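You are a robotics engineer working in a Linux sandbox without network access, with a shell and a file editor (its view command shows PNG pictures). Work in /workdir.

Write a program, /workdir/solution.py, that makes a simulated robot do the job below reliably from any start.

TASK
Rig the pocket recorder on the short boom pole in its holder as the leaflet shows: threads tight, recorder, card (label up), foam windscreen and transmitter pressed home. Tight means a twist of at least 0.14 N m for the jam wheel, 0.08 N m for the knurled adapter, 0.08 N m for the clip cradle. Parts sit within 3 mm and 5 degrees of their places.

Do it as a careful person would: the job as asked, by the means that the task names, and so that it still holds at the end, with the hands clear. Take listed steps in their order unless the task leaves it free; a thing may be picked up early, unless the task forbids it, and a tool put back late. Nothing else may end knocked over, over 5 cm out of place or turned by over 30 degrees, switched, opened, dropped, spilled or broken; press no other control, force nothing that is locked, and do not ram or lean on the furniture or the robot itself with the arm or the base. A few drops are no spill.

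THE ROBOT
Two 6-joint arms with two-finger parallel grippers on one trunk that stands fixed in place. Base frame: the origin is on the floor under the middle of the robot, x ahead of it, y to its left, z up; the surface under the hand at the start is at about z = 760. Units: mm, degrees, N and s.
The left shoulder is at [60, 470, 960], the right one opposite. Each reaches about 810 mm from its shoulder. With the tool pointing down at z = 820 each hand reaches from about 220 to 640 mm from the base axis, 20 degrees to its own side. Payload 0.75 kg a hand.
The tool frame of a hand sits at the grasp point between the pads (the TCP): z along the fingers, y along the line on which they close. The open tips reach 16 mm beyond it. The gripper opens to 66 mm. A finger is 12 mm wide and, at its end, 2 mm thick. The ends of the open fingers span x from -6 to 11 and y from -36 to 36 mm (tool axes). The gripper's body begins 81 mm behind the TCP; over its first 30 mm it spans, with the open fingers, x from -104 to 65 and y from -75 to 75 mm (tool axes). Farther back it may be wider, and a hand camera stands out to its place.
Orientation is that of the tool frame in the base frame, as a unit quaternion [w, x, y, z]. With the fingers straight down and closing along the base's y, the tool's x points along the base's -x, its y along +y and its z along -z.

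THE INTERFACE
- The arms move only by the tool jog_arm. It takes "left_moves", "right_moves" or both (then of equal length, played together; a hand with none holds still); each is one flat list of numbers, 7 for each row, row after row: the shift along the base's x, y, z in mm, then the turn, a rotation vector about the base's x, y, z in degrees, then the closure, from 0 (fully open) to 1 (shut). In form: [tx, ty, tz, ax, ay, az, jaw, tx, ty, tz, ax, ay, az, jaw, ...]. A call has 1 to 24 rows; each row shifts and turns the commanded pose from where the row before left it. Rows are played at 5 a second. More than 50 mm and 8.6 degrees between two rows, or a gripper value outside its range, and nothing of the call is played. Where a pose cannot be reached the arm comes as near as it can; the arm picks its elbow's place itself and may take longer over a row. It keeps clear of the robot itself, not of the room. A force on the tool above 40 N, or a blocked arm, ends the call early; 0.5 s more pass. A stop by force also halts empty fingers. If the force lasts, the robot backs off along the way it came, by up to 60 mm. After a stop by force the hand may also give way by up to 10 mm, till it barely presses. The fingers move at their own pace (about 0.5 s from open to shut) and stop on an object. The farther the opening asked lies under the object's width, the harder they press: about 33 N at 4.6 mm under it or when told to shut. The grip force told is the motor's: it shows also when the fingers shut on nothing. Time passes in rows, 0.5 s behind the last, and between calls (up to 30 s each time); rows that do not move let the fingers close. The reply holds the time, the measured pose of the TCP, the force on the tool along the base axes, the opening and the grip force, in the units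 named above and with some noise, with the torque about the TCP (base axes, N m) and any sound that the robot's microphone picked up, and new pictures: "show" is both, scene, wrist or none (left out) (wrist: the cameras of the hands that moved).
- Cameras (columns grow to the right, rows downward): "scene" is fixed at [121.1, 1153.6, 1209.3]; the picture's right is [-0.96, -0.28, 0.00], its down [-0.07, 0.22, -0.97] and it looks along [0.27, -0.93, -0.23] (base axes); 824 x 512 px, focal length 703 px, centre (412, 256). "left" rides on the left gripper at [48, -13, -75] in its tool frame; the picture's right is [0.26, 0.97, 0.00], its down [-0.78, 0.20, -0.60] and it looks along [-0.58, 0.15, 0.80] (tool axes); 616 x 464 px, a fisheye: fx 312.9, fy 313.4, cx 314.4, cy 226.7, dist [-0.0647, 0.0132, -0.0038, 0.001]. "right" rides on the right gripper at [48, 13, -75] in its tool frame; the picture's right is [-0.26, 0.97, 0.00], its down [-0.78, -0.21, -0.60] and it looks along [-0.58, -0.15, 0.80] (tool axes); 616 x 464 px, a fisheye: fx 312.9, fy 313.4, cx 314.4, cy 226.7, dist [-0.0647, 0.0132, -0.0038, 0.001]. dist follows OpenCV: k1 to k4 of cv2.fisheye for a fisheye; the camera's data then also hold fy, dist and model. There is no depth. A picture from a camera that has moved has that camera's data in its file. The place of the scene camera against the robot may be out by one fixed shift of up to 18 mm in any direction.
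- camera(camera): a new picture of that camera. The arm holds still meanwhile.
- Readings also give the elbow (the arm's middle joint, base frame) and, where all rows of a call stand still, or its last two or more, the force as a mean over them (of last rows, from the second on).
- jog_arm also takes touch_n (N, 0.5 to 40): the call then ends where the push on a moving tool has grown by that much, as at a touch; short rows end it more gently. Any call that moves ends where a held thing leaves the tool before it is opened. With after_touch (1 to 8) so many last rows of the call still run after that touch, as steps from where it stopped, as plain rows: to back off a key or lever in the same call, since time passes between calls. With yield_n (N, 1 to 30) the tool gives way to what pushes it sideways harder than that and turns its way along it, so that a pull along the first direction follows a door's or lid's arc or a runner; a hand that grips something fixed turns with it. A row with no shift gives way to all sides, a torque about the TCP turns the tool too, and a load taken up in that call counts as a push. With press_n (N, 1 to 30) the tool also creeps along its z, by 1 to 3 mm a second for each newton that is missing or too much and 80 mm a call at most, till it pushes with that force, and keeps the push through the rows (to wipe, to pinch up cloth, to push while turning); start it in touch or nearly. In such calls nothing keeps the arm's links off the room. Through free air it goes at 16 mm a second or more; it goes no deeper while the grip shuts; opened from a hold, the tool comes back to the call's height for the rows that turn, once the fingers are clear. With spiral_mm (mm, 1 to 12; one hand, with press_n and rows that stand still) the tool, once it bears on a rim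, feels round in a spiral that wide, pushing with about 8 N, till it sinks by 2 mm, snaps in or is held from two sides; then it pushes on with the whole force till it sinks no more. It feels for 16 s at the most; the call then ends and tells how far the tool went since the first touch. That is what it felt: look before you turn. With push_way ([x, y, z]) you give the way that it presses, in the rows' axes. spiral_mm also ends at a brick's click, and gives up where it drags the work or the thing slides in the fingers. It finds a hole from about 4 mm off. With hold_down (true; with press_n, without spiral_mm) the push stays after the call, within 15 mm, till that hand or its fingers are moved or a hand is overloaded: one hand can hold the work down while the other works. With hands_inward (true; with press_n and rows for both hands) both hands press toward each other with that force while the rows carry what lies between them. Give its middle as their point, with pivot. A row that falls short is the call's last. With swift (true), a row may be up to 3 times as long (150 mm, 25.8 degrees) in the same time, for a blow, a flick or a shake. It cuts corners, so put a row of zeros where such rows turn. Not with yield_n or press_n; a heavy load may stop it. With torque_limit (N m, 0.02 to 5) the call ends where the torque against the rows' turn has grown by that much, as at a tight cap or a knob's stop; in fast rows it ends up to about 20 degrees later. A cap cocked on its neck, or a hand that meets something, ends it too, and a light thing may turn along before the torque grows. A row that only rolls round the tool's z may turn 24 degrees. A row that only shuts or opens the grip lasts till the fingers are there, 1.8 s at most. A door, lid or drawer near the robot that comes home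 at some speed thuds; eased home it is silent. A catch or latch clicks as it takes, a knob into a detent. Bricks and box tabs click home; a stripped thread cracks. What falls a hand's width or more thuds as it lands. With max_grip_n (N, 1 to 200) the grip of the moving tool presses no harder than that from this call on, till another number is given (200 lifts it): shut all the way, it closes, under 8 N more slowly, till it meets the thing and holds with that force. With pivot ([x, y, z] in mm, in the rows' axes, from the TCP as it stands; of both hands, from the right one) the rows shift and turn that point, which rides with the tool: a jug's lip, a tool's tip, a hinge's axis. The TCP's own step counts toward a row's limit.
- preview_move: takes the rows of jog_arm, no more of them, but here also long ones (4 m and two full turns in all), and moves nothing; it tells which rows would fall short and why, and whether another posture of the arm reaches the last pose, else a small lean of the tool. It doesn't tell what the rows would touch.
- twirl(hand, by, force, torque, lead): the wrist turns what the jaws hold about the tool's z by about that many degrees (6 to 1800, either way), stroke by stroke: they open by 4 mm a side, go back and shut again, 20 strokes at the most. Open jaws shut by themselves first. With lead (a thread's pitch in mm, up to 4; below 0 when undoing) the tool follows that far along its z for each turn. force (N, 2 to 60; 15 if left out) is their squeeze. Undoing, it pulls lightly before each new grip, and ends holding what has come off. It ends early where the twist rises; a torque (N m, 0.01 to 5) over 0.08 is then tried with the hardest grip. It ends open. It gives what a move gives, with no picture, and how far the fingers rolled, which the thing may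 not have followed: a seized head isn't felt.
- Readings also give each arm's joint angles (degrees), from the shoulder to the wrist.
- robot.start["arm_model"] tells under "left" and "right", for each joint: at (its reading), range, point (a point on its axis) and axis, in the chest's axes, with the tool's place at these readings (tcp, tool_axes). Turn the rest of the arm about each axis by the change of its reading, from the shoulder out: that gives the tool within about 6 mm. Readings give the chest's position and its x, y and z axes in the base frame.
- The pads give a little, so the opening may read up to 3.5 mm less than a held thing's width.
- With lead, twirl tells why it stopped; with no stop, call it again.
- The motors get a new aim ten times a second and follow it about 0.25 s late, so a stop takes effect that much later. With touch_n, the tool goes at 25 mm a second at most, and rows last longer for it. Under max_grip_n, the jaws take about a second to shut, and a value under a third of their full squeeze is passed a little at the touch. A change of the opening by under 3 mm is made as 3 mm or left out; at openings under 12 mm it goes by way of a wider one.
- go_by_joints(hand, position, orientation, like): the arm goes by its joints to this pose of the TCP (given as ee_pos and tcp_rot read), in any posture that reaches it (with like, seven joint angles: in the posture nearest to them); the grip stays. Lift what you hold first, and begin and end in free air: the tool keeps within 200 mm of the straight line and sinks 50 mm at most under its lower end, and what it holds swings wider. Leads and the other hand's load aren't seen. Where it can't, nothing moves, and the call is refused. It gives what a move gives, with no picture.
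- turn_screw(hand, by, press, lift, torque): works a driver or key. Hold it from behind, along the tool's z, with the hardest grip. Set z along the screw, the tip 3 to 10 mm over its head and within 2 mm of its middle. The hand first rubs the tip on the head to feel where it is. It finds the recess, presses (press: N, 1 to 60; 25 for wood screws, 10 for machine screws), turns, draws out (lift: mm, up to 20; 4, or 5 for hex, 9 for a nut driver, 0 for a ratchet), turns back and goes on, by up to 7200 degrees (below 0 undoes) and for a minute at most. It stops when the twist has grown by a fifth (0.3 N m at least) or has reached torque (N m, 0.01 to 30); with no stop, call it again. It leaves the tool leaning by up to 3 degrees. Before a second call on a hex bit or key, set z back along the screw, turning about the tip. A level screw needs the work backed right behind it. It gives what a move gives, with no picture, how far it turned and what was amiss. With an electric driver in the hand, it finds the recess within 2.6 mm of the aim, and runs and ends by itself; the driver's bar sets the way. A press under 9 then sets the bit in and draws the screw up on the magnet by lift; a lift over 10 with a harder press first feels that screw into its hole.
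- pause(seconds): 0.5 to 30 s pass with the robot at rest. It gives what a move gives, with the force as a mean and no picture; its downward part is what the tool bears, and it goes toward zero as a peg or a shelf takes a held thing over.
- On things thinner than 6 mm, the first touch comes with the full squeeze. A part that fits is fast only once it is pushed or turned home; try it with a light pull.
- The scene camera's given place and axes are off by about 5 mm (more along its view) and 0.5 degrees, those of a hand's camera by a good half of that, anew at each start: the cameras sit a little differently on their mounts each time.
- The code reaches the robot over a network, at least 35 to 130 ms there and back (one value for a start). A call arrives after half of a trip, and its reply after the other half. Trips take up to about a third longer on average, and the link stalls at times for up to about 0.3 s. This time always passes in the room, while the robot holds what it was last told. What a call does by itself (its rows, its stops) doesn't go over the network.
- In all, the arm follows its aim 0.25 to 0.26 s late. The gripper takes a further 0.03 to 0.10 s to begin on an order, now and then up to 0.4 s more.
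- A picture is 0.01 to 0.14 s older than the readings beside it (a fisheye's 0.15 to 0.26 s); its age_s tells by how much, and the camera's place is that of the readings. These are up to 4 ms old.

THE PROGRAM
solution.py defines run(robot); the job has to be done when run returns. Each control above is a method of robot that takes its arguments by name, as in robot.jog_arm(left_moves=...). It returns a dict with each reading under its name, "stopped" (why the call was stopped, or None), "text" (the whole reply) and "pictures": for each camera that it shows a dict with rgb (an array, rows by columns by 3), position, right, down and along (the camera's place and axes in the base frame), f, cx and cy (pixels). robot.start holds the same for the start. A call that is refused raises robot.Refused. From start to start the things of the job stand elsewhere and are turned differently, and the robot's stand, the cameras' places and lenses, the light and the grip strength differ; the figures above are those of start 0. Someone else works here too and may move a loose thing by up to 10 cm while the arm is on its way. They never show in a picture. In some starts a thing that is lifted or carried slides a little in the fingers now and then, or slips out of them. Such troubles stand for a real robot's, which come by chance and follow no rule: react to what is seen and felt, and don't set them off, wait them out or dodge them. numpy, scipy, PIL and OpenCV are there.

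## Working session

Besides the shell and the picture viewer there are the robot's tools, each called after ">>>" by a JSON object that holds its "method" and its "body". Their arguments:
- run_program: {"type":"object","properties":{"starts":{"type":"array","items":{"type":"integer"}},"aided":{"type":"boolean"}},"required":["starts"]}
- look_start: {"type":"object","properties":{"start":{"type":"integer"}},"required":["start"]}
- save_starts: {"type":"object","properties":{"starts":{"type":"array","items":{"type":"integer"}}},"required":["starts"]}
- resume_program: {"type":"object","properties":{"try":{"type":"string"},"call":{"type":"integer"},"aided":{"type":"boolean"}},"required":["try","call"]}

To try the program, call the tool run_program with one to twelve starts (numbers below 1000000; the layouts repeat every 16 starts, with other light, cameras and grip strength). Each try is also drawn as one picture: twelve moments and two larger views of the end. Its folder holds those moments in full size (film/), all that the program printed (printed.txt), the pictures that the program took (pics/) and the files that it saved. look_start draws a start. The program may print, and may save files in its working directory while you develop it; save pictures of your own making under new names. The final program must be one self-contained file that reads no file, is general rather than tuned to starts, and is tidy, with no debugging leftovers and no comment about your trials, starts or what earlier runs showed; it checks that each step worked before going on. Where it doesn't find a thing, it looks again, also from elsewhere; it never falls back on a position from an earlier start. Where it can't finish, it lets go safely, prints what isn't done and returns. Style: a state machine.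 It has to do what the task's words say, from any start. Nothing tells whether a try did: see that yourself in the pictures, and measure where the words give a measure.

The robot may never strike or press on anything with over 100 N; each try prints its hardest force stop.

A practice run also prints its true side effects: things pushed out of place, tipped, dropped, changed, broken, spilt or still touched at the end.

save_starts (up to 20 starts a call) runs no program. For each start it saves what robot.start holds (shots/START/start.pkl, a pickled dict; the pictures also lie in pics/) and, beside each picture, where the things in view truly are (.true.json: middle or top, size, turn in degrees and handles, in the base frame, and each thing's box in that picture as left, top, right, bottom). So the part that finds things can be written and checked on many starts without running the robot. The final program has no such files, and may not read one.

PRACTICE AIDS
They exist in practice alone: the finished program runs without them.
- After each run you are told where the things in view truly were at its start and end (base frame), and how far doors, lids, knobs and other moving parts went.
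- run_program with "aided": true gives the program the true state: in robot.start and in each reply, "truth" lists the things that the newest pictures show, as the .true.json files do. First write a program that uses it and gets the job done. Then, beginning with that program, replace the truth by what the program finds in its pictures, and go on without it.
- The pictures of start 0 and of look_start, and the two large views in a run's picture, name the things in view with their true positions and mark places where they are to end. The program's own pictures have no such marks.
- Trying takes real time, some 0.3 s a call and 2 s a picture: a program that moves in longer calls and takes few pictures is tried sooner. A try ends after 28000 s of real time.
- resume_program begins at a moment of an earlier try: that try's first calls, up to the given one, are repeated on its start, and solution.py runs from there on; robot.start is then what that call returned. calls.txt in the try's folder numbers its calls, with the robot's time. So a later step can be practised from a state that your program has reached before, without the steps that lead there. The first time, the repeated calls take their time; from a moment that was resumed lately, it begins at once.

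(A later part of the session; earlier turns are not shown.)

>>> {"method": "run_program", "body": {"starts": [200,201,202,203,204,205,206,207,208,209,210,211]}}

```text
start 200: the program ran to its end; ended at 1590 s after 994 calls; force stops 0; side effects: none; picture: runs/059_start200/film.png
truly, at the start (base frame, mm): jam wheel middle [312.0, 169.0, 776.0], turned -129.0 degrees; knurled adapter middle [401.0, 98.0, 780.0], turned -113.0 degrees; clip cradle middle [356.0, 304.0, 791.0], turned -153.0 degrees; pocket recorder middle [449.0, -101.0, 786.0], turned -105.0 degrees; recorder card middle [338.0, -180.0, 789.0], turned -90.0 degrees; foam windscreen middle [488.0, -200.0, 792.0], turned -90.0 degrees; plug-in transmitter middle [325.0, -60.0, 779.0], turned -90.0 degrees; work board middle [413.0, 100.0, 773.0], turned -90.0 degrees; fur windscreen middle [652.0, 58.0, 812.0], turned 14.0 degrees; short boom pole middle [488.0, 258.0, 821.0], turned -180.0 degrees; audio recorder middle [743.0, 30.0, 801.0], turned 14.0 degrees; record key middle [752.0, 7.0, 821.0], slid to -0.0 (shut 0.0, open 1.0); card flap middle [756.0, 20.0, 836.0], turned to 0.9 degrees (shut 0.0, open 140.0)
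truly, at the end (base frame, mm): jam wheel middle [489.0, 100.0, 861.0], turned 114.0 degrees; knurled adapter middle [489.0, 100.0, 878.0], turned -72.0 degrees; clip cradle middle [489.0, 102.0, 902.0], turned -180.0 degrees; pocket recorder middle [489.0, 91.0, 918.0], turned 180.0 degrees; recorder card middle [471.0, 68.0, 919.0], turned 89.0 degrees; foam windscreen middle [489.0, 11.0, 918.0], turned 180.0 degrees; plug-in transmitter middle [490.0, 159.0, 922.0], turned 179.0 degrees; desk stand clutch middle [660.0, -660.0, 886.0], turned to 0.0 degrees (shut 0.0, open 120.0); red wing screw middle [620.0, -487.0, 796.0], turned to 0.0 degrees (shut 0.0, open 120.0); desk stand column middle [660.0, -660.0, 868.0], slid to -0.0 (shut 0.0, open 65.0); rail clamp middle [620.0, -430.0, 798.0], slid to -0.0 (shut -35.0, open 135.0); short boom pole middle [489.0, 257.0, 821.0], turned -180.0 degrees; leaflet middle [690.0, 424.0, 893.0], turned -86.0 degrees; desk stand middle [660.0, -660.0, 816.0], turned -90.0 degrees
truly, parts that move: record key slides from 0 (shut) to 1 (open) mm: -0 at the start, -0 to -0 on the way, -0 at the end; card flap turns from 0 (shut) to 140 (open) degrees: 0.9 at the start, 0.9 to 0.9 on the way, 0.9 at the end; red wing screw turns from 0 (shut) to 120 (open) degrees: 0 at the start, 0 to 0 on the way, 0 at the end; big lock collar turns from 0 (shut) to 120 (open) degrees: 0 at the start, 0 to 0 on the way, 0 at the end; small lock collar turns from 0 (shut) to 120 (open) degrees: 0 at the start, 0 to 0 on the way, 0 at the end; cable tie strap turns from 0 (shut) to 80 (open) degrees: -0 at the start, -0 to -0 on the way, -0 at the end; play key slides from 0 (shut) to 1 (open) mm: -0 at the start, -0 to -0 on the way,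 -0 at the end; stop key slides from 0 (shut) to 1 (open) mm: -0 at the start, -0 to -0 on the way, -0 at the end
The recorder is rigged.

start 201: the program ran to its end; ended at 1467 s after 953 calls; force stops 0; side effects: none; picture: runs/059_start201/film.png
truly, at the start (base frame, mm): jam wheel middle [324.0, -268.0, 776.0], turned 143.0 degrees; knurled adapter middle [305.0, -195.0, 780.0], turned 99.0 degrees; clip cradle middle [312.0, 143.0, 791.0], turned -40.0 degrees; pocket recorder middle [398.0, -386.0, 786.0], turned 71.0 degrees; recorder card middle [288.0, -480.0, 789.0], turned -90.0 degrees; foam windscreen middle [438.0, -500.0, 792.0], turned -90.0 degrees; plug-in transmitter middle [275.0, -360.0, 779.0], turned -90.0 degrees; short boom pole middle [438.0, -43.0, 821.0], turned 180.0 degrees; work board middle [363.0, -200.0, 773.0], turned -90.0 degrees; leaflet middle [630.0, 75.0, 893.0], turned -90.0 degrees; fur windscreen middle [565.0, -288.0, 812.0], turned 10.0 degrees; level rocker middle [638.0, -323.0, 837.0], turned to -0.0 degrees (shut 0.0, open 8.0); card flap middle [665.0, -333.0, 836.0], turned to 0.9 degrees (shut 0.0, open 140.0); record key middle [660.0, -346.0, 821.0], slid to -0.0 (shut 0.0, open 1.0); audio recorder middle [653.0, -322.0, 801.0], turned 10.0 degrees; play key middle [659.0, -346.0, 801.0], slid to -0.0 (shut 0.0, open 1.0)
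truly, at the end (base frame, mm): jam wheel middle [439.0, -199.0, 861.0], turned 21.0 degrees; knurled adapter middle [439.0, -199.0, 878.0], turned 137.0 degrees; clip cradle middle [439.0, -197.0, 902.0], turned 180.0 degrees; pocket recorder middle [439.0, -208.0, 918.0], turned 180.0 degrees; recorder card middle [422.0, -231.0, 919.0], turned 90.0 degrees; foam windscreen middle [439.0, -288.0, 918.0], turned 180.0 degrees; plug-in transmitter middle [440.0, -140.0, 922.0], turned -180.0 degrees; rail clamp middle [570.0, -730.0, 798.0], slid to -0.0 (shut -35.0, open 135.0); clapperboard middle [620.0, 461.0, 770.0], turned -83.0 degrees; fur windscreen middle [565.0, -288.0, 812.0], turned 10.0 degrees; level rocker middle [638.0, -323.0, 837.0], turned to -0.0 degrees (shut 0.0, open 8.0); record key middle [660.0, -346.0, 821.0], slid to -0.0 (shut 0.0, open 1.0)
truly, parts that move: level rocker turns from 0 (shut) to 8 (open) degrees: -0 at the start, -0 to -0 on the way, -0 at the end; card flap turns from 0 (shut) to 140 (open) degrees: 0.9 at the start, 0.9 to 0.9 on the way, 0.9 at the end; record key slides from 0 (shut) to 1 (open) mm: -0 at the start, -0 to -0 on the way, -0 at the end; play key slides from 0 (shut) to 1 (open) mm: -0 at the start, -0 to -0 on the way, -0 at the end; clapper stick turns from 0 (shut) to 45 (open) degrees: 0 at the start, 0 to 0 on the way, 0 at the end; big lock collar turns from 0 (shut) to 120 (open) degrees: 0 at the start, 0 to 0 on the way, 0 at the end; small lock collar turns from 0 (shut) to 120 (open) degrees: 0 at the start, 0 to 0 on the way, 0 at the end; cable tie strap turns from 0 (shut) to 80 (open) degrees: -0 at the start, -0 to -0 on the way, -0 at the end
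The recorder is rigged.

start 202: the program ran to its end; ended at 1393 s after 897 calls; force stops 0; side effects: none; picture: runs/059_start202/film.png
truly, at the start (base frame, mm): jam wheel middle [312.0, -226.0, 776.0], turned -165.0 degrees; knurled adapter middle [267.0, -158.0, 780.0], turned 52.0 degrees; clip cradle middle [338.0, 187.0, 791.0], turned 3.0 degrees; pocket recorder middle [373.0, -333.0, 786.0], turned -9.0 degrees; recorder card middle [288.0, -430.0, 789.0], turned -90.0 degrees; foam windscreen middle [438.0, -450.0, 792.0], turned -90.0 degrees; plug-in transmitter middle [275.0, -310.0, 779.0], turned -90.0 degrees; short boom pole middle [438.0, 8.0, 821.0], turned -180.0 degrees; work board middle [363.0, -150.0, 773.0], turned -90.0 degrees; leaflet middle [625.0, 139.0, 893.0], turned -89.0 degrees; fur windscreen middle [565.0, -225.0, 812.0], turned 11.0 degrees; level rocker middle [639.0, -258.0, 837.0], turned to -0.0 degrees (shut 0.0, open 8.0); card flap middle [666.0, -269.0, 836.0], turned to 0.9 degrees (shut 0.0, open 140.0); record key middle [661.0, -281.0, 821.0], slid to -0.0 (shut 0.0, open 1.0); audio recorder middle [654.0, -258.0, 801.0], turned 11.0 degrees; play key middle [661.0, -281.0, 801.0], slid to -0.0 (shut 0.0, open 1.0)
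truly, at the end (base frame, mm): jam wheel middle [439.0, -150.0, 861.0], turned -11.0 degrees; knurled adapter middle [439.0, -150.0, 878.0], turned 168.0 degrees; clip cradle middle [439.0, -147.0, 902.0], turned -180.0 degrees; pocket recorder middle [439.0, -158.0, 918.0], turned -180.0 degrees; recorder card middle [421.0, -182.0, 919.0], turned 90.0 degrees; foam windscreen middle [439.0, -239.0, 918.0], turned -180.0 degrees; plug-in transmitter middle [439.0, -90.0, 922.0], turned 180.0 degrees; rail clamp middle [570.0, -680.0, 798.0], slid to -0.0 (shut -35.0, open 135.0); clapperboard middle [609.0, 525.0, 770.0], turned -82.0 degrees
truly, parts that move: level rocker turns from 0 (shut) to 8 (open) degrees: -0 at the start, -0 to -0 on the way, -0 at the end; card flap turns from 0 (shut) to 140 (open) degrees: 0.9 at the start, 0.9 to 0.9 on the way, 0.9 at the end; record key slides from 0 (shut) to 1 (open) mm: -0 at the start, -0 to -0 on the way, -0 at the end; play key slides from 0 (shut) to 1 (open) mm: -0 at the start, -0 to -0 on the way, -0 at the end; rail clamp slides from -35 (shut) to 135 (open) mm: -0 at the start, -0 to -0 on the way, -0 at the end; cable tie strap turns from 0 (shut) to 80 (open) degrees: -0 at the start, -0 to -0 on the way, -0 at the end; lock wheel turns from 0 (shut) to 180 (open) degrees: 0 at the start, 0 to 0 on the way, 0 at the end; clapper stick turns from 0 (shut) to 45 (open) degrees: 0 at the start, 0 to 0 on the way, 0 at the end
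The recorder is rigged.

start 203: the program ran to its end; ended at 1362 s after 858 calls; force stops 0; side effects: none; picture: runs/059_start203/film.png
truly, at the start (base frame, mm): jam wheel middle [293.0, -74.0, 776.0], turned -134.0 degrees; knurled adapter middle [325.0, -160.0, 780.0], turned -6.0 degrees; clip cradle middle [284.0, 64.0, 790.0], turned -56.0 degrees; pocket recorder middle [380.0, -334.0, 786.0], turned -177.0 degrees; recorder card middle [288.0, -480.0, 789.0], turned -90.0 degrees; foam windscreen middle [438.0, -500.0, 792.0], turned -90.0 degrees; plug-in transmitter middle [275.0, -360.0, 779.0], turned -90.0 degrees; short boom pole middle [438.0, -43.0, 821.0], turned 180.0 degrees; work board middle [363.0, -200.0, 773.0], turned -90.0 degrees; leaflet middle [623.0, 90.0, 893.0], turned -88.0 degrees; fur windscreen middle [572.0, -275.0, 812.0], turned 12.0 degrees; level rocker middle [646.0, -307.0, 837.0], turned to -0.0 degrees (shut 0.0, open 8.0); card flap middle [674.0, -317.0, 836.0], turned to 0.9 degrees (shut 0.0, open 140.0); audio recorder middle [661.0, -306.0, 801.0], turned 12.0 degrees; lock wheel middle [678.0, -254.0, 800.0], turned to 0.0 degrees (shut 0.0, open 180.0)
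truly, at the end (base frame, mm): jam wheel middle [439.0, -200.0, 861.0], turned 165.0 degrees; knurled adapter middle [439.0, -200.0, 878.0], turned -174.0 degrees; clip cradle middle [439.0, -197.0, 902.0], turned 180.0 degrees; pocket recorder middle [439.0, -208.0, 918.0], turned 180.0 degrees; recorder card middle [420.0, -232.0, 919.0], turned 90.0 degrees; foam windscreen middle [439.0, -289.0, 918.0], turned 180.0 degrees; plug-in transmitter middle [439.0, -140.0, 922.0], turned 180.0 degrees; rail clamp middle [570.0, -730.0, 798.0], slid to -0.0 (shut -35.0, open 135.0); clapperboard middle [600.0, 476.0, 770.0], turned -81.0 degrees; fur windscreen middle [572.0, -275.0, 812.0], turned 12.0 degrees; work board middle [363.0, -200.0, 773.0], turned -90.0 degrees; level rocker middle [646.0, -307.0, 837.0], turned to -0.0 degrees (shut 0.0, open 8.0)
truly, parts that move: level rocker turns from 0 (shut) to 8 (open) degrees: -0 at the start, -0 to -0 on the way, -0 at the end; card flap turns from 0 (shut) to 140 (open) degrees: 0.9 at the start, 0.9 to 0.9 on the way, 0.9 at the end; lock wheel turns from 0 (shut) to 180 (open) degrees: 0 at the start, 0 to 0 on the way, 0 at the end; rail clamp slides from -35 (shut) to 135 (open) mm: -0 at the start, -0 to -0 on the way, -0 at the end; red wing screw turns from 0 (shut) to 120 (open) degrees: 0 at the start, 0 to 0 on the way, 0 at the end; big lock collar turns from 0 (shut) to 120 (open) degrees: 0 at the start, 0 to 0 on the way, 0 at the end; small lock collar turns from 0 (shut) to 120 (open) degrees: 0 at the start, 0 to 0 on the way, 0 at the end; cable tie strap turns from 0 (shut) to 80 (open) degrees: -0 at the start, -0 to -0 on the way, -0 at the end
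The recorder is rigged.

start 204: the program ran to its end; ended at 2055 s after 1268 calls; force stops 0; side effects: none; picture: runs/059_start204/film.png
truly, at the start (base frame, mm): jam wheel middle [363.0, -15.0, 776.0], turned 65.0 degrees; knurled adapter middle [400.0, -200.0, 780.0], turned -104.0 degrees; clip cradle middle [359.0, 91.0, 791.0], turned 55.0 degrees; pocket recorder middle [332.0, -249.0, 786.0], turned -8.0 degrees; recorder card middle [338.0, -480.0, 789.0], turned -90.0 degrees; foam windscreen middle [488.0, -500.0, 792.0], turned -90.0 degrees; plug-in transmitter middle [325.0, -360.0, 779.0], turned -90.0 degrees; short boom pole middle [488.0, -42.0, 821.0], turned -180.0 degrees; work board middle [413.0, -200.0, 773.0], turned -90.0 degrees; fur windscreen middle [625.0, -252.0, 812.0], turned 11.0 degrees; leaflet middle [681.0, 112.0, 893.0], turned -89.0 degrees; level rocker middle [699.0, -285.0, 837.0], turned to -0.0 degrees (shut 0.0, open 8.0)
truly, at the end (base frame, mm): jam wheel middle [485.0, -200.0, 861.0], turned -60.0 degrees; knurled adapter middle [485.0, -200.0, 878.0], turned 155.0 degrees; clip cradle middle [485.0, -198.0, 902.0], turned -180.0 degrees; pocket recorder middle [485.0, -209.0, 918.0], turned -180.0 degrees; recorder card middle [468.0, -232.0, 919.0], turned 90.0 degrees; foam windscreen middle [486.0, -289.0, 918.0], turned -180.0 degrees; plug-in transmitter middle [513.0, -17.0, 789.0], turned 175.0 degrees; rail clamp middle [620.0, -730.0, 798.0], slid to -0.0 (shut -35.0, open 135.0); red wing screw middle [620.0, -787.0, 796.0], turned to 0.0 degrees (shut 0.0, open 120.0); clapperboard middle [661.0, 498.0, 770.0], turned -82.0 degrees
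truly, parts that move: level rocker turns from 0 (shut) to 8 (open) degrees: -0 at the start, -0 to -0 on the way, -0 at the end; rail clamp slides from -35 (shut) to 135 (open) mm: -0 at the start, -0 to -0 on the way, -0 at the end; clapper stick turns from 0 (shut) to 45 (open) degrees: 0 at the start, 0 to 0 on the way, 0 at the end; cable tie strap turns from 0 (shut) to 80 (open) degrees: -0 at the start, -0 to -0 on the way, -0 at the end; small lock collar turns from 0 (shut) to 120 (open) degrees: 0 at the start, 0 to 0 on the way, 0 at the end; big lock collar turns from 0 (shut) to 120 (open) degrees: 0 at the start, 0 to 0 on the way, 0 at the end; lock wheel turns from 0 (shut) to 180 (open) degrees: 0 at the start, 0 to 0 on the way, 0 at the end; desk stand clutch turns from 0 (shut) to 120 (open) degrees: 0 at the start, 0 to 0 on the way, 0 at the end
set on the foam: the recorder has come loose
press the recorder home: the recorder is not home
press the transmitter home: the transmitter was not seen in its place
set in the transmitter: no grip reaches the transmitter
set in the transmitter: no grip reaches the transmitter
set in the transmitter: no grip reaches the transmitter
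set in the transmitter: no grip reaches the transmitter
set in the transmitter: no grip reaches the transmitter
set in the transmitter: no grip reaches the transmitter
set in the transmitter: no grip reaches the transmitter
set in the transmitter: no grip reaches the transmitter
set in the transmitter: no grip reaches the transmitter
set in the transmitter: no grip reaches the transmitter
Not done: set in the transmitter, press the transmitter home, leave the rig tight

start 205: the program ran to its end; ended at 1512 s after 982 calls; force stops 0; side effects: none; picture: runs/059_start205/film.png
truly, at the start (base frame, mm): jam wheel middle [305.0, 82.0, 776.0], turned 114.0 degrees; knurled adapter middle [329.0, -155.0, 780.0], turned 38.0 degrees; clip cradle middle [299.0, 224.0, 791.0], turned 101.0 degrees; pocket recorder middle [384.0, -533.0, 786.0], turned -73.0 degrees; recorder card middle [288.0, -430.0, 789.0], turned -90.0 degrees; foam windscreen middle [438.0, -450.0, 792.0], turned -90.0 degrees; plug-in transmitter middle [275.0, -310.0, 779.0], turned -90.0 degrees; short boom pole middle [438.0, 8.0, 821.0], turned -180.0 degrees; work board middle [363.0, -150.0, 773.0], turned -90.0 degrees; fur windscreen middle [592.0, -241.0, 812.0], turned 12.0 degrees; leaflet middle [641.0, 125.0, 893.0], turned -88.0 degrees; card flap middle [694.0, -282.0, 836.0], turned to 0.9 degrees (shut 0.0, open 140.0); record key middle [689.0, -294.0, 821.0], slid to -0.0 (shut 0.0, open 1.0); audio recorder middle [681.0, -271.0, 801.0], turned 12.0 degrees; play key middle [688.0, -294.0, 801.0], slid to -0.0 (shut 0.0, open 1.0); stop key middle [688.0, -295.0, 781.0], slid to -0.0 (shut 0.0, open 1.0)
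truly, at the end (base frame, mm): jam wheel middle [438.0, -149.0, 861.0], turned -144.0 degrees; knurled adapter middle [438.0, -149.0, 878.0], turned 154.0 degrees; clip cradle middle [438.0, -147.0, 902.0], turned 180.0 degrees; pocket recorder middle [438.0, -158.0, 918.0], turned 180.0 degrees; recorder card middle [421.0, -181.0, 919.0], turned 90.0 degrees; foam windscreen middle [438.0, -238.0, 918.0], turned 180.0 degrees; plug-in transmitter middle [439.0, -90.0, 922.0], turned 180.0 degrees; rail clamp middle [570.0, -680.0, 798.0], slid to -0.0 (shut -35.0, open 135.0); clapperboard middle [615.0, 510.0, 770.0], turned -81.0 degrees
truly, parts that move: card flap turns from 0 (shut) to 140 (open) degrees: 0.9 at the start, 0.9 to 0.9 on the way, 0.9 at the end; record key slides from 0 (shut) to 1 (open) mm: -0 at the start, -0 to -0 on the way, -0 at the end; play key slides from 0 (shut) to 1 (open) mm: -0 at the start, -0 to -0 on the way, -0 at the end; stop key slides from 0 (shut) to 1 (open) mm: -0 at the start, -0 to -0 on the way, -0 at the end; rail clamp slides from -35 (shut) to 135 (open) mm: -0 at the start, -0 to -0 on the way, -0 at the end; clapper stick turns from 0 (shut) to 45 (open) degrees: 0 at the start, 0 to 0 on the way, 0 at the end; big lock collar turns from 0 (shut) to 120 (open) degrees: 0 at the start, 0 to 0 on the way, 0 at the end; small lock collar turns from 0 (shut) to 120 (open) degrees: 0 at the start, 0 to 0 on the way, 0 at the end
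set in the transmitter: the transmitter is no longer where it was
The recorder is rigged.

start 206: the program ran to its end; ended at 1591 s after 1004 calls; force stops 0; side effects: none; picture: runs/059_start206/film.png
truly, at the start (base frame, mm): jam wheel middle [326.0, 4.0, 776.0], turned -43.0 degrees; knurled adapter middle [478.0, -138.0, 780.0], turned 137.0 degrees; clip cradle middle [352.0, 209.0, 791.0], turned 108.0 degrees; pocket recorder middle [358.0, -99.0, 786.0], turned -139.0 degrees; recorder card middle [338.0, -330.0, 789.0], turned -90.0 degrees; foam windscreen middle [488.0, -350.0, 792.0], turned -90.0 degrees; plug-in transmitter middle [325.0, -210.0, 779.0], turned -90.0 degrees; short boom pole middle [488.0, 107.0, 821.0], turned 180.0 degrees; work board middle [413.0, -50.0, 773.0], turned -90.0 degrees; leaflet middle [691.0, 239.0, 893.0], turned -87.0 degrees; fur windscreen middle [644.0, -126.0, 812.0], turned 13.0 degrees
truly, at the end (base frame, mm): jam wheel middle [491.0, -50.0, 861.0], turned 30.0 degrees; knurled adapter middle [491.0, -50.0, 878.0], turned 77.0 degrees; clip cradle middle [491.0, -47.0, 902.0], turned -180.0 degrees; pocket recorder middle [490.0, -58.0, 918.0], turned 180.0 degrees; recorder card middle [472.0, -82.0, 919.0], turned 90.0 degrees; foam windscreen middle [490.0, -139.0, 918.0], turned 180.0 degrees; plug-in transmitter middle [491.0, 10.0, 922.0], turned 180.0 degrees; rail clamp middle [620.0, -580.0, 798.0], slid to -0.0 (shut -35.0, open 135.0); red wing screw middle [620.0, -637.0, 796.0], turned to 0.0 degrees (shut 0.0, open 120.0); desk stand clutch middle [660.0, -810.0, 886.0], turned to 0.0 degrees (shut 0.0, open 120.0); desk stand column middle [660.0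, -810.0, 868.0], slid to -0.0 (shut 0.0, open 65.0); clapperboard middle [662.0, 625.0, 770.0], turned -80.0 degrees
truly, parts that move: rail clamp slides from -35 (shut) to 135 (open) mm: -0 at the start, -0 to -0 on the way, -0 at the end; red wing screw turns from 0 (shut) to 120 (open) degrees: 0 at the start, 0 to 0 on the way, 0 at the end; desk stand clutch turns from 0 (shut) to 120 (open) degrees: 0 at the start, 0 to 0 on the way, 0 at the end; desk stand column slides from 0 (shut) to 65 (open) mm: -0 at the start, -0 to -0 on the way, -0 at the end; big lock collar turns from 0 (shut) to 120 (open) degrees: 0 at the start, 0 to 0 on the way, 0 at the end; small lock collar turns from 0 (shut) to 120 (open) degrees: 0 at the start, 0 to 0 on the way, 0 at the end; cable tie strap turns from 0 (shut) to 80 (open) degrees: -0 at the start, -0 to -0 on the way, -0 at the end; lock wheel turns from 0 (shut) to 180 (open) degrees: 0 at the start, 0 to 0 on the way, 0 at the end
The recorder is rigged.

start 207: the program ran to its end; ended at 3015 s after 1832 calls; force stops 0; side effects: none; picture: runs/059_start207/film.png
truly, at the start (base frame, mm): jam wheel middle [330.0, -239.0, 776.0], turned -105.0 degrees; knurled adapter middle [251.0, -115.0, 780.0], turned 70.0 degrees; clip cradle middle [292.0, 65.0, 790.0], turned -109.0 degrees; pocket recorder middle [406.0, -345.0, 786.0], turned -38.0 degrees; recorder card middle [288.0, -480.0, 789.0], turned -90.0 degrees; foam windscreen middle [438.0, -500.0, 792.0], turned -90.0 degrees; plug-in transmitter middle [275.0, -360.0, 779.0], turned -90.0 degrees; clapperboard middle [604.0, 510.0, 770.0], turned -82.0 degrees; work board middle [363.0, -200.0, 773.0], turned -90.0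 degrees; clapper stick middle [712.0, 526.0, 769.0], turned to 0.0 degrees (shut 0.0, open 45.0); fur windscreen middle [564.0, -240.0, 812.0], turned 11.0 degrees; short boom pole middle [438.0, -43.0, 821.0], turned 180.0 degrees
truly, at the end (base frame, mm): jam wheel middle [439.0, -198.0, 861.0], turned -104.0 degrees; knurled adapter middle [439.0, -198.0, 878.0], turned 122.0 degrees; clip cradle middle [439.0, -195.0, 902.0], turned -178.0 degrees; pocket recorder middle [439.0, -206.0, 918.0], turned -178.0 degrees; recorder card middle [421.0, -230.0, 919.0], turned 91.0 degrees; foam windscreen middle [441.0, -287.0, 918.0], turned -178.0 degrees; plug-in transmitter middle [437.0, -132.0, 921.0], turned -178.0 degrees; rail clamp middle [570.0, -730.0, 798.0], slid to -0.0 (shut -35.0, open 135.0); clapperboard middle [604.0, 510.0, 770.0], turned -82.0 degrees; red wing screw middle [570.0, -787.0, 796.0], turned to 0.0 degrees (shut 0.0, open 120.0); work board middle [363.0, -199.0, 773.0], turned -90.0 degrees
truly, parts that move: clapper stick turns from 0 (shut) to 45 (open) degrees: 0 at the start, 0 to 0 on the way, 0 at the end; rail clamp slides from -35 (shut) to 135 (open) mm: -0 at the start, -0 to -0 on the way, -0 at the end; cable tie strap turns from 0 (shut) to 80 (open) degrees: -0 at the start, -0 to -0 on the way, -0 at the end; card flap turns from 0 (shut) to 140 (open) degrees: 0.9 at the start, 0.9 to 0.9 on the way, 0.9 at the end; red wing screw turns from 0 (shut) to 120 (open) degrees: 0 at the start, 0 to 0 on the way, 0 at the end; level rocker turns from 0 (shut) to 8 (open) degrees: -0 at the start, -0 to -0 on the way, -0 at the end; record key slides from 0 (shut) to 1 (open) mm: -0 at the start, -0 to -0 on the way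, -0 at the end; play key slides from 0 (shut) to 1 (open) mm: -0 at the start, -0 to -0 on the way, -0 at the end
find the parts: the board's grid was not recognised
find the parts: the board's grid was not recognised
find the parts: the board's grid was not recognised
press the transmitter home: the transmitter was not seen in its place
press the transmitter home: the transmitter is not home
press the transmitter home: the transmitter is not home
press the transmitter home: the transmitter is not home
press the transmitter home: the transmitter is not home
press the transmitter home: the transmitter is not home
press the transmitter home: the transmitter is not home
press the transmitter home: the transmitter is not home
press the transmitter home: the transmitter is not home
press the transmitter home: the transmitter is not home
Not done: press the transmitter home, leave the rig tight

start 208: the program ran to its end; ended at 1743 s after 1156 calls; force stops 0; side effects: none; picture: runs/059_start208/film.png
truly, at the start (base frame, mm): jam wheel middle [437.0, -171.0, 776.0], turned -14.0 degrees; knurled adapter middle [365.0, 81.0, 780.0], turned -100.0 degrees; clip cradle middle [408.0, 174.0, 790.0], turned -81.0 degrees; pocket recorder middle [422.0, -29.0, 786.0], turned -19.0 degrees; recorder card middle [388.0, -380.0, 789.0], turned -90.0 degrees; foam windscreen middle [538.0, -400.0, 792.0], turned -90.0 degrees; plug-in transmitter middle [375.0, -260.0, 779.0], turned -90.0 degrees; short boom pole middle [538.0, 58.0, 821.0], turned -180.0 degrees; work board middle [463.0, -100.0, 773.0], turned -90.0 degrees; leaflet middle [723.0, 184.0, 893.0], turned -88.0 degrees; fur windscreen middle [670.0, -180.0, 812.0], turned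 12.0 degrees
truly, at the end (base frame, mm): jam wheel middle [540.0, -100.0, 861.0], turned 55.0 degrees; knurled adapter middle [540.0, -100.0, 878.0], turned -111.0 degrees; clip cradle middle [540.0, -98.0, 902.0], turned 180.0 degrees; pocket recorder middle [540.0, -109.0, 918.0], turned 179.0 degrees; recorder card middle [522.0, -132.0, 919.0], turned 89.0 degrees; foam windscreen middle [539.0, -189.0, 918.0], turned 179.0 degrees; plug-in transmitter middle [541.0, -41.0, 922.0], turned 179.0 degrees; rail clamp middle [670.0, -630.0, 798.0], slid to -0.0 (shut -35.0, open 135.0)
truly, parts that move: rail clamp slides from -35 (shut) to 135 (open) mm: -0 at the start, -0 to -0 on the way, -0 at the end; clapper stick turns from 0 (shut) to 45 (open) degrees: 0 at the start, 0 to 0 on the way, 0 at the end; big lock collar turns from 0 (shut) to 120 (open) degrees: 0 at the start, 0 to 0 on the way, 0 at the end; small lock collar turns from 0 (shut) to 120 (open) degrees: 0 at the start, 0 to 0 on the way, 0 at the end; cable tie strap turns from 0 (shut) to 80 (open) degrees: -0 at the start, -0 to -0 on the way, -0 at the end; lock wheel turns from 0 (shut) to 180 (open) degrees: 0 at the start, 0 to 0 on the way, 0 at the end; red wing screw turns from 0 (shut) to 120 (open) degrees: 0 at the start, 0 to 0 on the way, 0 at the end; desk stand clutch turns from 0 (shut) to 120 (open) degrees: 0 at the start, 0 to 0 on the way, 0 at the end
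The recorder is rigged.

start 209: the program ran to its end; ended at 1410 s after 919 calls; force stops 0; side effects: none; picture: runs/059_start209/film.png
truly, at the start (base frame, mm): jam wheel middle [395.0, -178.0, 776.0], turned 3.0 degrees; knurled adapter middle [371.0, 249.0, 780.0], turned 47.0 degrees; clip cradle middle [382.0, 147.0, 791.0], turned 16.0 degrees; pocket recorder middle [455.0, -500.0, 786.0], turned 75.0 degrees; recorder card middle [338.0, -380.0, 789.0], turned -90.0 degrees; foam windscreen middle [488.0, -400.0, 792.0], turned -90.0 degrees; plug-in transmitter middle [325.0, -260.0, 779.0], turned -90.0 degrees; short boom pole middle [488.0, 57.0, 821.0], turned 180.0 degrees; work board middle [413.0, -100.0, 773.0], turned -90.0 degrees; fur windscreen middle [633.0, -142.0, 812.0], turned 12.0 degrees; record key middle [730.0, -197.0, 821.0], slid to -0.0 (shut 0.0, open 1.0); card flap middle [735.0, -185.0, 836.0], turned to 0.9 degrees (shut 0.0, open 140.0); play key middle [729.0, -197.0, 801.0], slid to -0.0 (shut 0.0, open 1.0); audio recorder middle [722.0, -174.0, 801.0], turned 12.0 degrees; stop key middle [728.0, -198.0, 781.0], slid to -0.0 (shut 0.0, open 1.0); rail clamp middle [620.0, -630.0, 798.0], slid to -0.0 (shut -35.0, open 135.0)
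truly, at the end (base frame, mm): jam wheel middle [490.0, -100.0, 861.0], turned 16.0 degrees; knurled adapter middle [490.0, -100.0, 878.0], turned -173.0 degrees; clip cradle middle [490.0, -97.0, 902.0], turned -180.0 degrees; pocket recorder middle [490.0, -108.0, 918.0], turned -180.0 degrees; recorder card middle [472.0, -132.0, 919.0], turned 90.0 degrees; foam windscreen middle [491.0, -188.0, 918.0], turned -180.0 degrees; plug-in transmitter middle [490.0, -40.0, 922.0], turned 180.0 degrees; rail clamp middle [620.0, -630.0, 798.0], slid to -0.0 (shut -35.0, open 135.0); clapperboard middle [666.0, 608.0, 770.0], turned -81.0 degrees
truly, parts that move: record key slides from 0 (shut) to 1 (open) mm: -0 at the start, -0 to -0 on the way, -0 at the end; card flap turns from 0 (shut) to 140 (open) degrees: 0.9 at the start, 0.9 to 0.9 on the way, 0.9 at the end; play key slides from 0 (shut) to 1 (open) mm: -0 at the start, -0 to -0 on the way, -0 at the end; stop key slides from 0 (shut) to 1 (open) mm: -0 at the start, -0 to -0 on the way, -0 at the end; rail clamp slides from -35 (shut) to 135 (open) mm: -0 at the start, -0 to -0 on the way, -0 at the end; big lock collar turns from 0 (shut) to 120 (open) degrees: 0 at the start, 0 to 0 on the way, 0 at the end; small lock collar turns from 0 (shut) to 120 (open) degrees: 0 at the start, 0 to 0 on the way, 0 at the end; lock wheel turns from 0 (shut) to 180 (open) degrees: 0 at the start, 0 to 0 on the way, 0 at the end
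The recorder is rigged.

start 210: the program ran to its end; ended at 1825 s after 1160 calls; force stops 0; side effects: none; picture: runs/059_start210/film.png
truly, at the start (base frame, mm): jam wheel middle [328.0, 138.0, 776.0], turned -132.0 degrees; knurled adapter middle [340.0, -85.0, 780.0], turned -173.0 degrees; clip cradle middle [346.0, 280.0, 790.0], turned -90.0 degrees; pocket recorder middle [471.0, -148.0, 786.0], turned 24.0 degrees; recorder card middle [338.0, -280.0, 789.0], turned -90.0 degrees; foam windscreen middle [488.0, -300.0, 792.0], turned -90.0 degrees; plug-in transmitter middle [325.0, -160.0, 779.0], turned -90.0 degrees; short boom pole middle [488.0, 157.0, 821.0], turned 180.0 degrees; work board middle [413.0, 0.0, 773.0], turned -90.0 degrees; fur windscreen middle [633.0, -55.0, 812.0], turned 13.0 degrees; leaflet middle [680.0, 311.0, 893.0], turned -87.0 degrees
truly, at the end (base frame, mm): jam wheel middle [489.0, 0.0, 861.0], turned -82.0 degrees; knurled adapter middle [489.0, 0.0, 878.0], turned -42.0 degrees; clip cradle middle [489.0, 2.0, 902.0], turned 180.0 degrees; pocket recorder middle [489.0, -9.0, 918.0], turned 180.0 degrees; recorder card middle [470.0, -32.0, 919.0], turned 89.0 degrees; foam windscreen middle [489.0, -89.0, 918.0], turned 180.0 degrees; plug-in transmitter middle [490.0, 59.0, 922.0], turned 179.0 degrees; rail clamp middle [620.0, -530.0, 798.0], slid to -0.0 (shut -35.0, open 135.0); desk stand clutch middle [660.0, -760.0, 886.0], turned to 0.0 degrees (shut 0.0, open 120.0); desk stand column middle [660.0, -760.0, 868.0], slid to -0.0 (shut 0.0, open 65.0)
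truly, parts that move: rail clamp slides from -35 (shut) to 135 (open) mm: -0 at the start, -0 to -0 on the way, -0 at the end; desk stand clutch turns from 0 (shut) to 120 (open) degrees: 0 at the start, 0 to 0 on the way, 0 at the end; desk stand column slides from 0 (shut) to 65 (open) mm: -0 at the start, -0 to -0 on the way, -0 at the end; clapper stick turns from 0 (shut) to 45 (open) degrees: 0 at the start, 0 to 0 on the way, 0 at the end; lock wheel turns from 0 (shut) to 180 (open) degrees: 0 at the start, 0 to 0 on the way, 0 at the end; level rocker turns from 0 (shut) to 8 (open) degrees: -0 at the start, -0 to -0 on the way, -0 at the end; card flap turns from 0 (shut) to 140 (open) degrees: 0.9 at the start, 0.9 to 0.9 on the way, 0.9 at the end; cable tie strap turns from 0 (shut) to 80 (open) degrees: -0 at the start, -0 to -0 on the way, -0 at the end
The recorder is rigged.

start 211: the program ran to its end; ended at 1422 s after 933 calls; force stops 0; side effects: none; picture: runs/059_start211/film.png
truly, at the start (base frame, mm): jam wheel middle [368.0, -124.0, 776.0], turned 106.0 degrees; knurled adapter middle [397.0, -190.0, 780.0], turned 5.0 degrees; clip cradle middle [360.0, 206.0, 791.0], turned -140.0 degrees; pocket recorder middle [391.0, -541.0, 786.0], turned 76.0 degrees; recorder card middle [338.0, -430.0, 789.0], turned -90.0 degrees; foam windscreen middle [488.0, -450.0, 792.0], turned -90.0 degrees; plug-in transmitter middle [325.0, -310.0, 779.0], turned -90.0 degrees; short boom pole middle [488.0, 8.0, 821.0], turned -180.0 degrees; work board middle [413.0, -150.0, 773.0], turned -90.0 degrees; leaflet middle [698.0, 169.0, 893.0], turned -86.0 degrees; fur windscreen middle [657.0, -197.0, 812.0], turned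 14.0 degrees
truly, at the end (base frame, mm): jam wheel middle [489.0, -150.0, 861.0], turned 168.0 degrees; knurled adapter middle [489.0, -150.0, 878.0], turned -70.0 degrees; clip cradle middle [489.0, -148.0, 902.0], turned 180.0 degrees; pocket recorder middle [489.0, -159.0, 918.0], turned 180.0 degrees; recorder card middle [470.0, -182.0, 919.0], turned 90.0 degrees; foam windscreen middle [489.0, -239.0, 918.0], turned 180.0 degrees; plug-in transmitter middle [490.0, -91.0, 922.0], turned 179.0 degrees; rail clamp middle [620.0, -680.0, 798.0], slid to -0.0 (shut -35.0, open 135.0); clapperboard middle [663.0, 554.0, 770.0], turned -79.0 degrees
truly, parts that move: rail clamp slides from -35 (shut) to 135 (open) mm: -0 at the start, -0 to -0 on the way, -0 at the end; clapper stick turns from 0 (shut) to 45 (open) degrees: 0 at the start, 0 to 0 on the way, 0 at the end; big lock collar turns from 0 (shut) to 120 (open) degrees: 0 at the start, 0 to 0 on the way, 0 at the end; small lock collar turns from 0 (shut) to 120 (open) degrees: 0 at the start, 0 to 0 on the way, 0 at the end; cable tie strap turns from 0 (shut) to 80 (open) degrees: -0 at the start, -0 to -0 on the way, -0 at the end; lock wheel turns from 0 (shut) to 180 (open) degrees: 0 at the start, 0 to 0 on the way, 0 at the end; desk stand clutch turns from 0 (shut) to 120 (open) degrees: 0 at the start, 0 to 0 on the way, 0 at the end; red wing screw turns from 0 (shut) to 120 (open) degrees: 0 at the start, 0 to 0 on the way, 0 at the end
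set on the foam: the front of the foam was not seen
The recorder is rigged.
```

```bash
cd /workdir/runs; ls 059_start207 | head; ls 059_start207/pics | wc -l; ls 059_start207/pics | head -20; head -c 1500 059_start207/calls.txt; cat 059_start207/pics/000_scene.json
```

```text
calls.txt
film
film.png
pics
printed.txt
solution.py
612
000_left.json
000_left.png
000_right.json
000_right.png
000_scene.json
000_scene.png
005_left.json
005_left.png
008_left.json
008_left.png
012_left.json
012_left.png
015_left.json
015_left.png
019_left.json
019_left.png
027_left.json
027_left.png
031_left.json
031_left.png
1 2.9 s jog_arm
2 6.1 s jog_arm
3 7.1 s jog_arm
4 7.3 s camera
5 9.3 s jog_arm
6 10.4 s jog_arm
7 10.5 s camera
8 12.4 s jog_arm
9 13.6 s jog_arm
10 13.7 s camera
11 15.8 s jog_arm
12 16.8 s jog_arm
13 16.9 s camera
14 19.4 s jog_arm
15 20.4 s jog_arm
16 20.6 s camera
17 21.6 s jog_arm
18 22.7 s jog_arm
19 24.5 s jog_arm
20 25.5 s jog_arm
21 27.8 s jog_arm
22 28.8 s jog_arm
23 28.9 s camera
24 30.8 s jog_arm
25 31.9 s jog_arm
26 32.0 s camera
27 33.9 s jog_arm
28 34.9 s jog_arm
29 35.0 s camera
30 37.2 s jog_arm
31 38.2 s jog_arm
32 38.3 s camera
33 40.6 s jog_arm
34 41.6 s jog_arm
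35 41.8 s camera
36 42.8 s jog_arm
37 43.9 s jog_arm
38 45.7 s jog_arm
39 46.7 s jog_arm
40 48.8 s jog_arm
41 49.8 s jog_arm
42 49.9 s camera
43 51.8 s jog_arm
44 52.8 s jog_arm
45 53.0 s camera
46 55.4 s jog_arm
47 56.6 s jog_arm
48 56.8 s camera
49 59.2 s jog_arm
50 60.3 s jog_arm
51 60.4 s camera
52 62.5 s jog_arm
53 63.5 s jog_arm
54 63.6 s camera
55 64.7 s jog_arm
56 65.7 s jog_arm
57 67.5 s jog_arm
58 68.6 s jog_arm
59 71.2 s jog_arm
60 72.2 s jog_arm
61 72.3 s camera
62 74.4 s jog_arm
63 75.5 s jog_arm
64 75.6 s camera
65 77.7 s jog_arm
66 78.7 s jog_arm
67 78.8 s camera
68 80.9 s jog_arm
69 81.9 s jog_arm
70 82.0 s camera
71 84.1 s jog_arm
72 85.2 s jog_arm
73 85.3 s camera
74 87.6 s jog_arm
75 88.7 s jog_arm
76 88.8 s camera
77 91.9 s jog_arm
78 92.9 s jog_arm
79 93.0 s camera
80 96.6 s jog_arm
81 97.6 s jog_arm
82 97.8 s camera
83 101.2 s jog_arm
84 102.3 s jog_arm
85 102.4 s camera
86 10{"position": [-634.8, 885.6, 1295.0], "right": [-0.6727, -0.7399, 0.0], "down": [-0.1833, 0.1667, -0.9688], "along": [0.7168, -0.6518, -0.2478], "f": 703.4, "cx": 412.0, "cy": 256.0, "age_s": 0.117}
```

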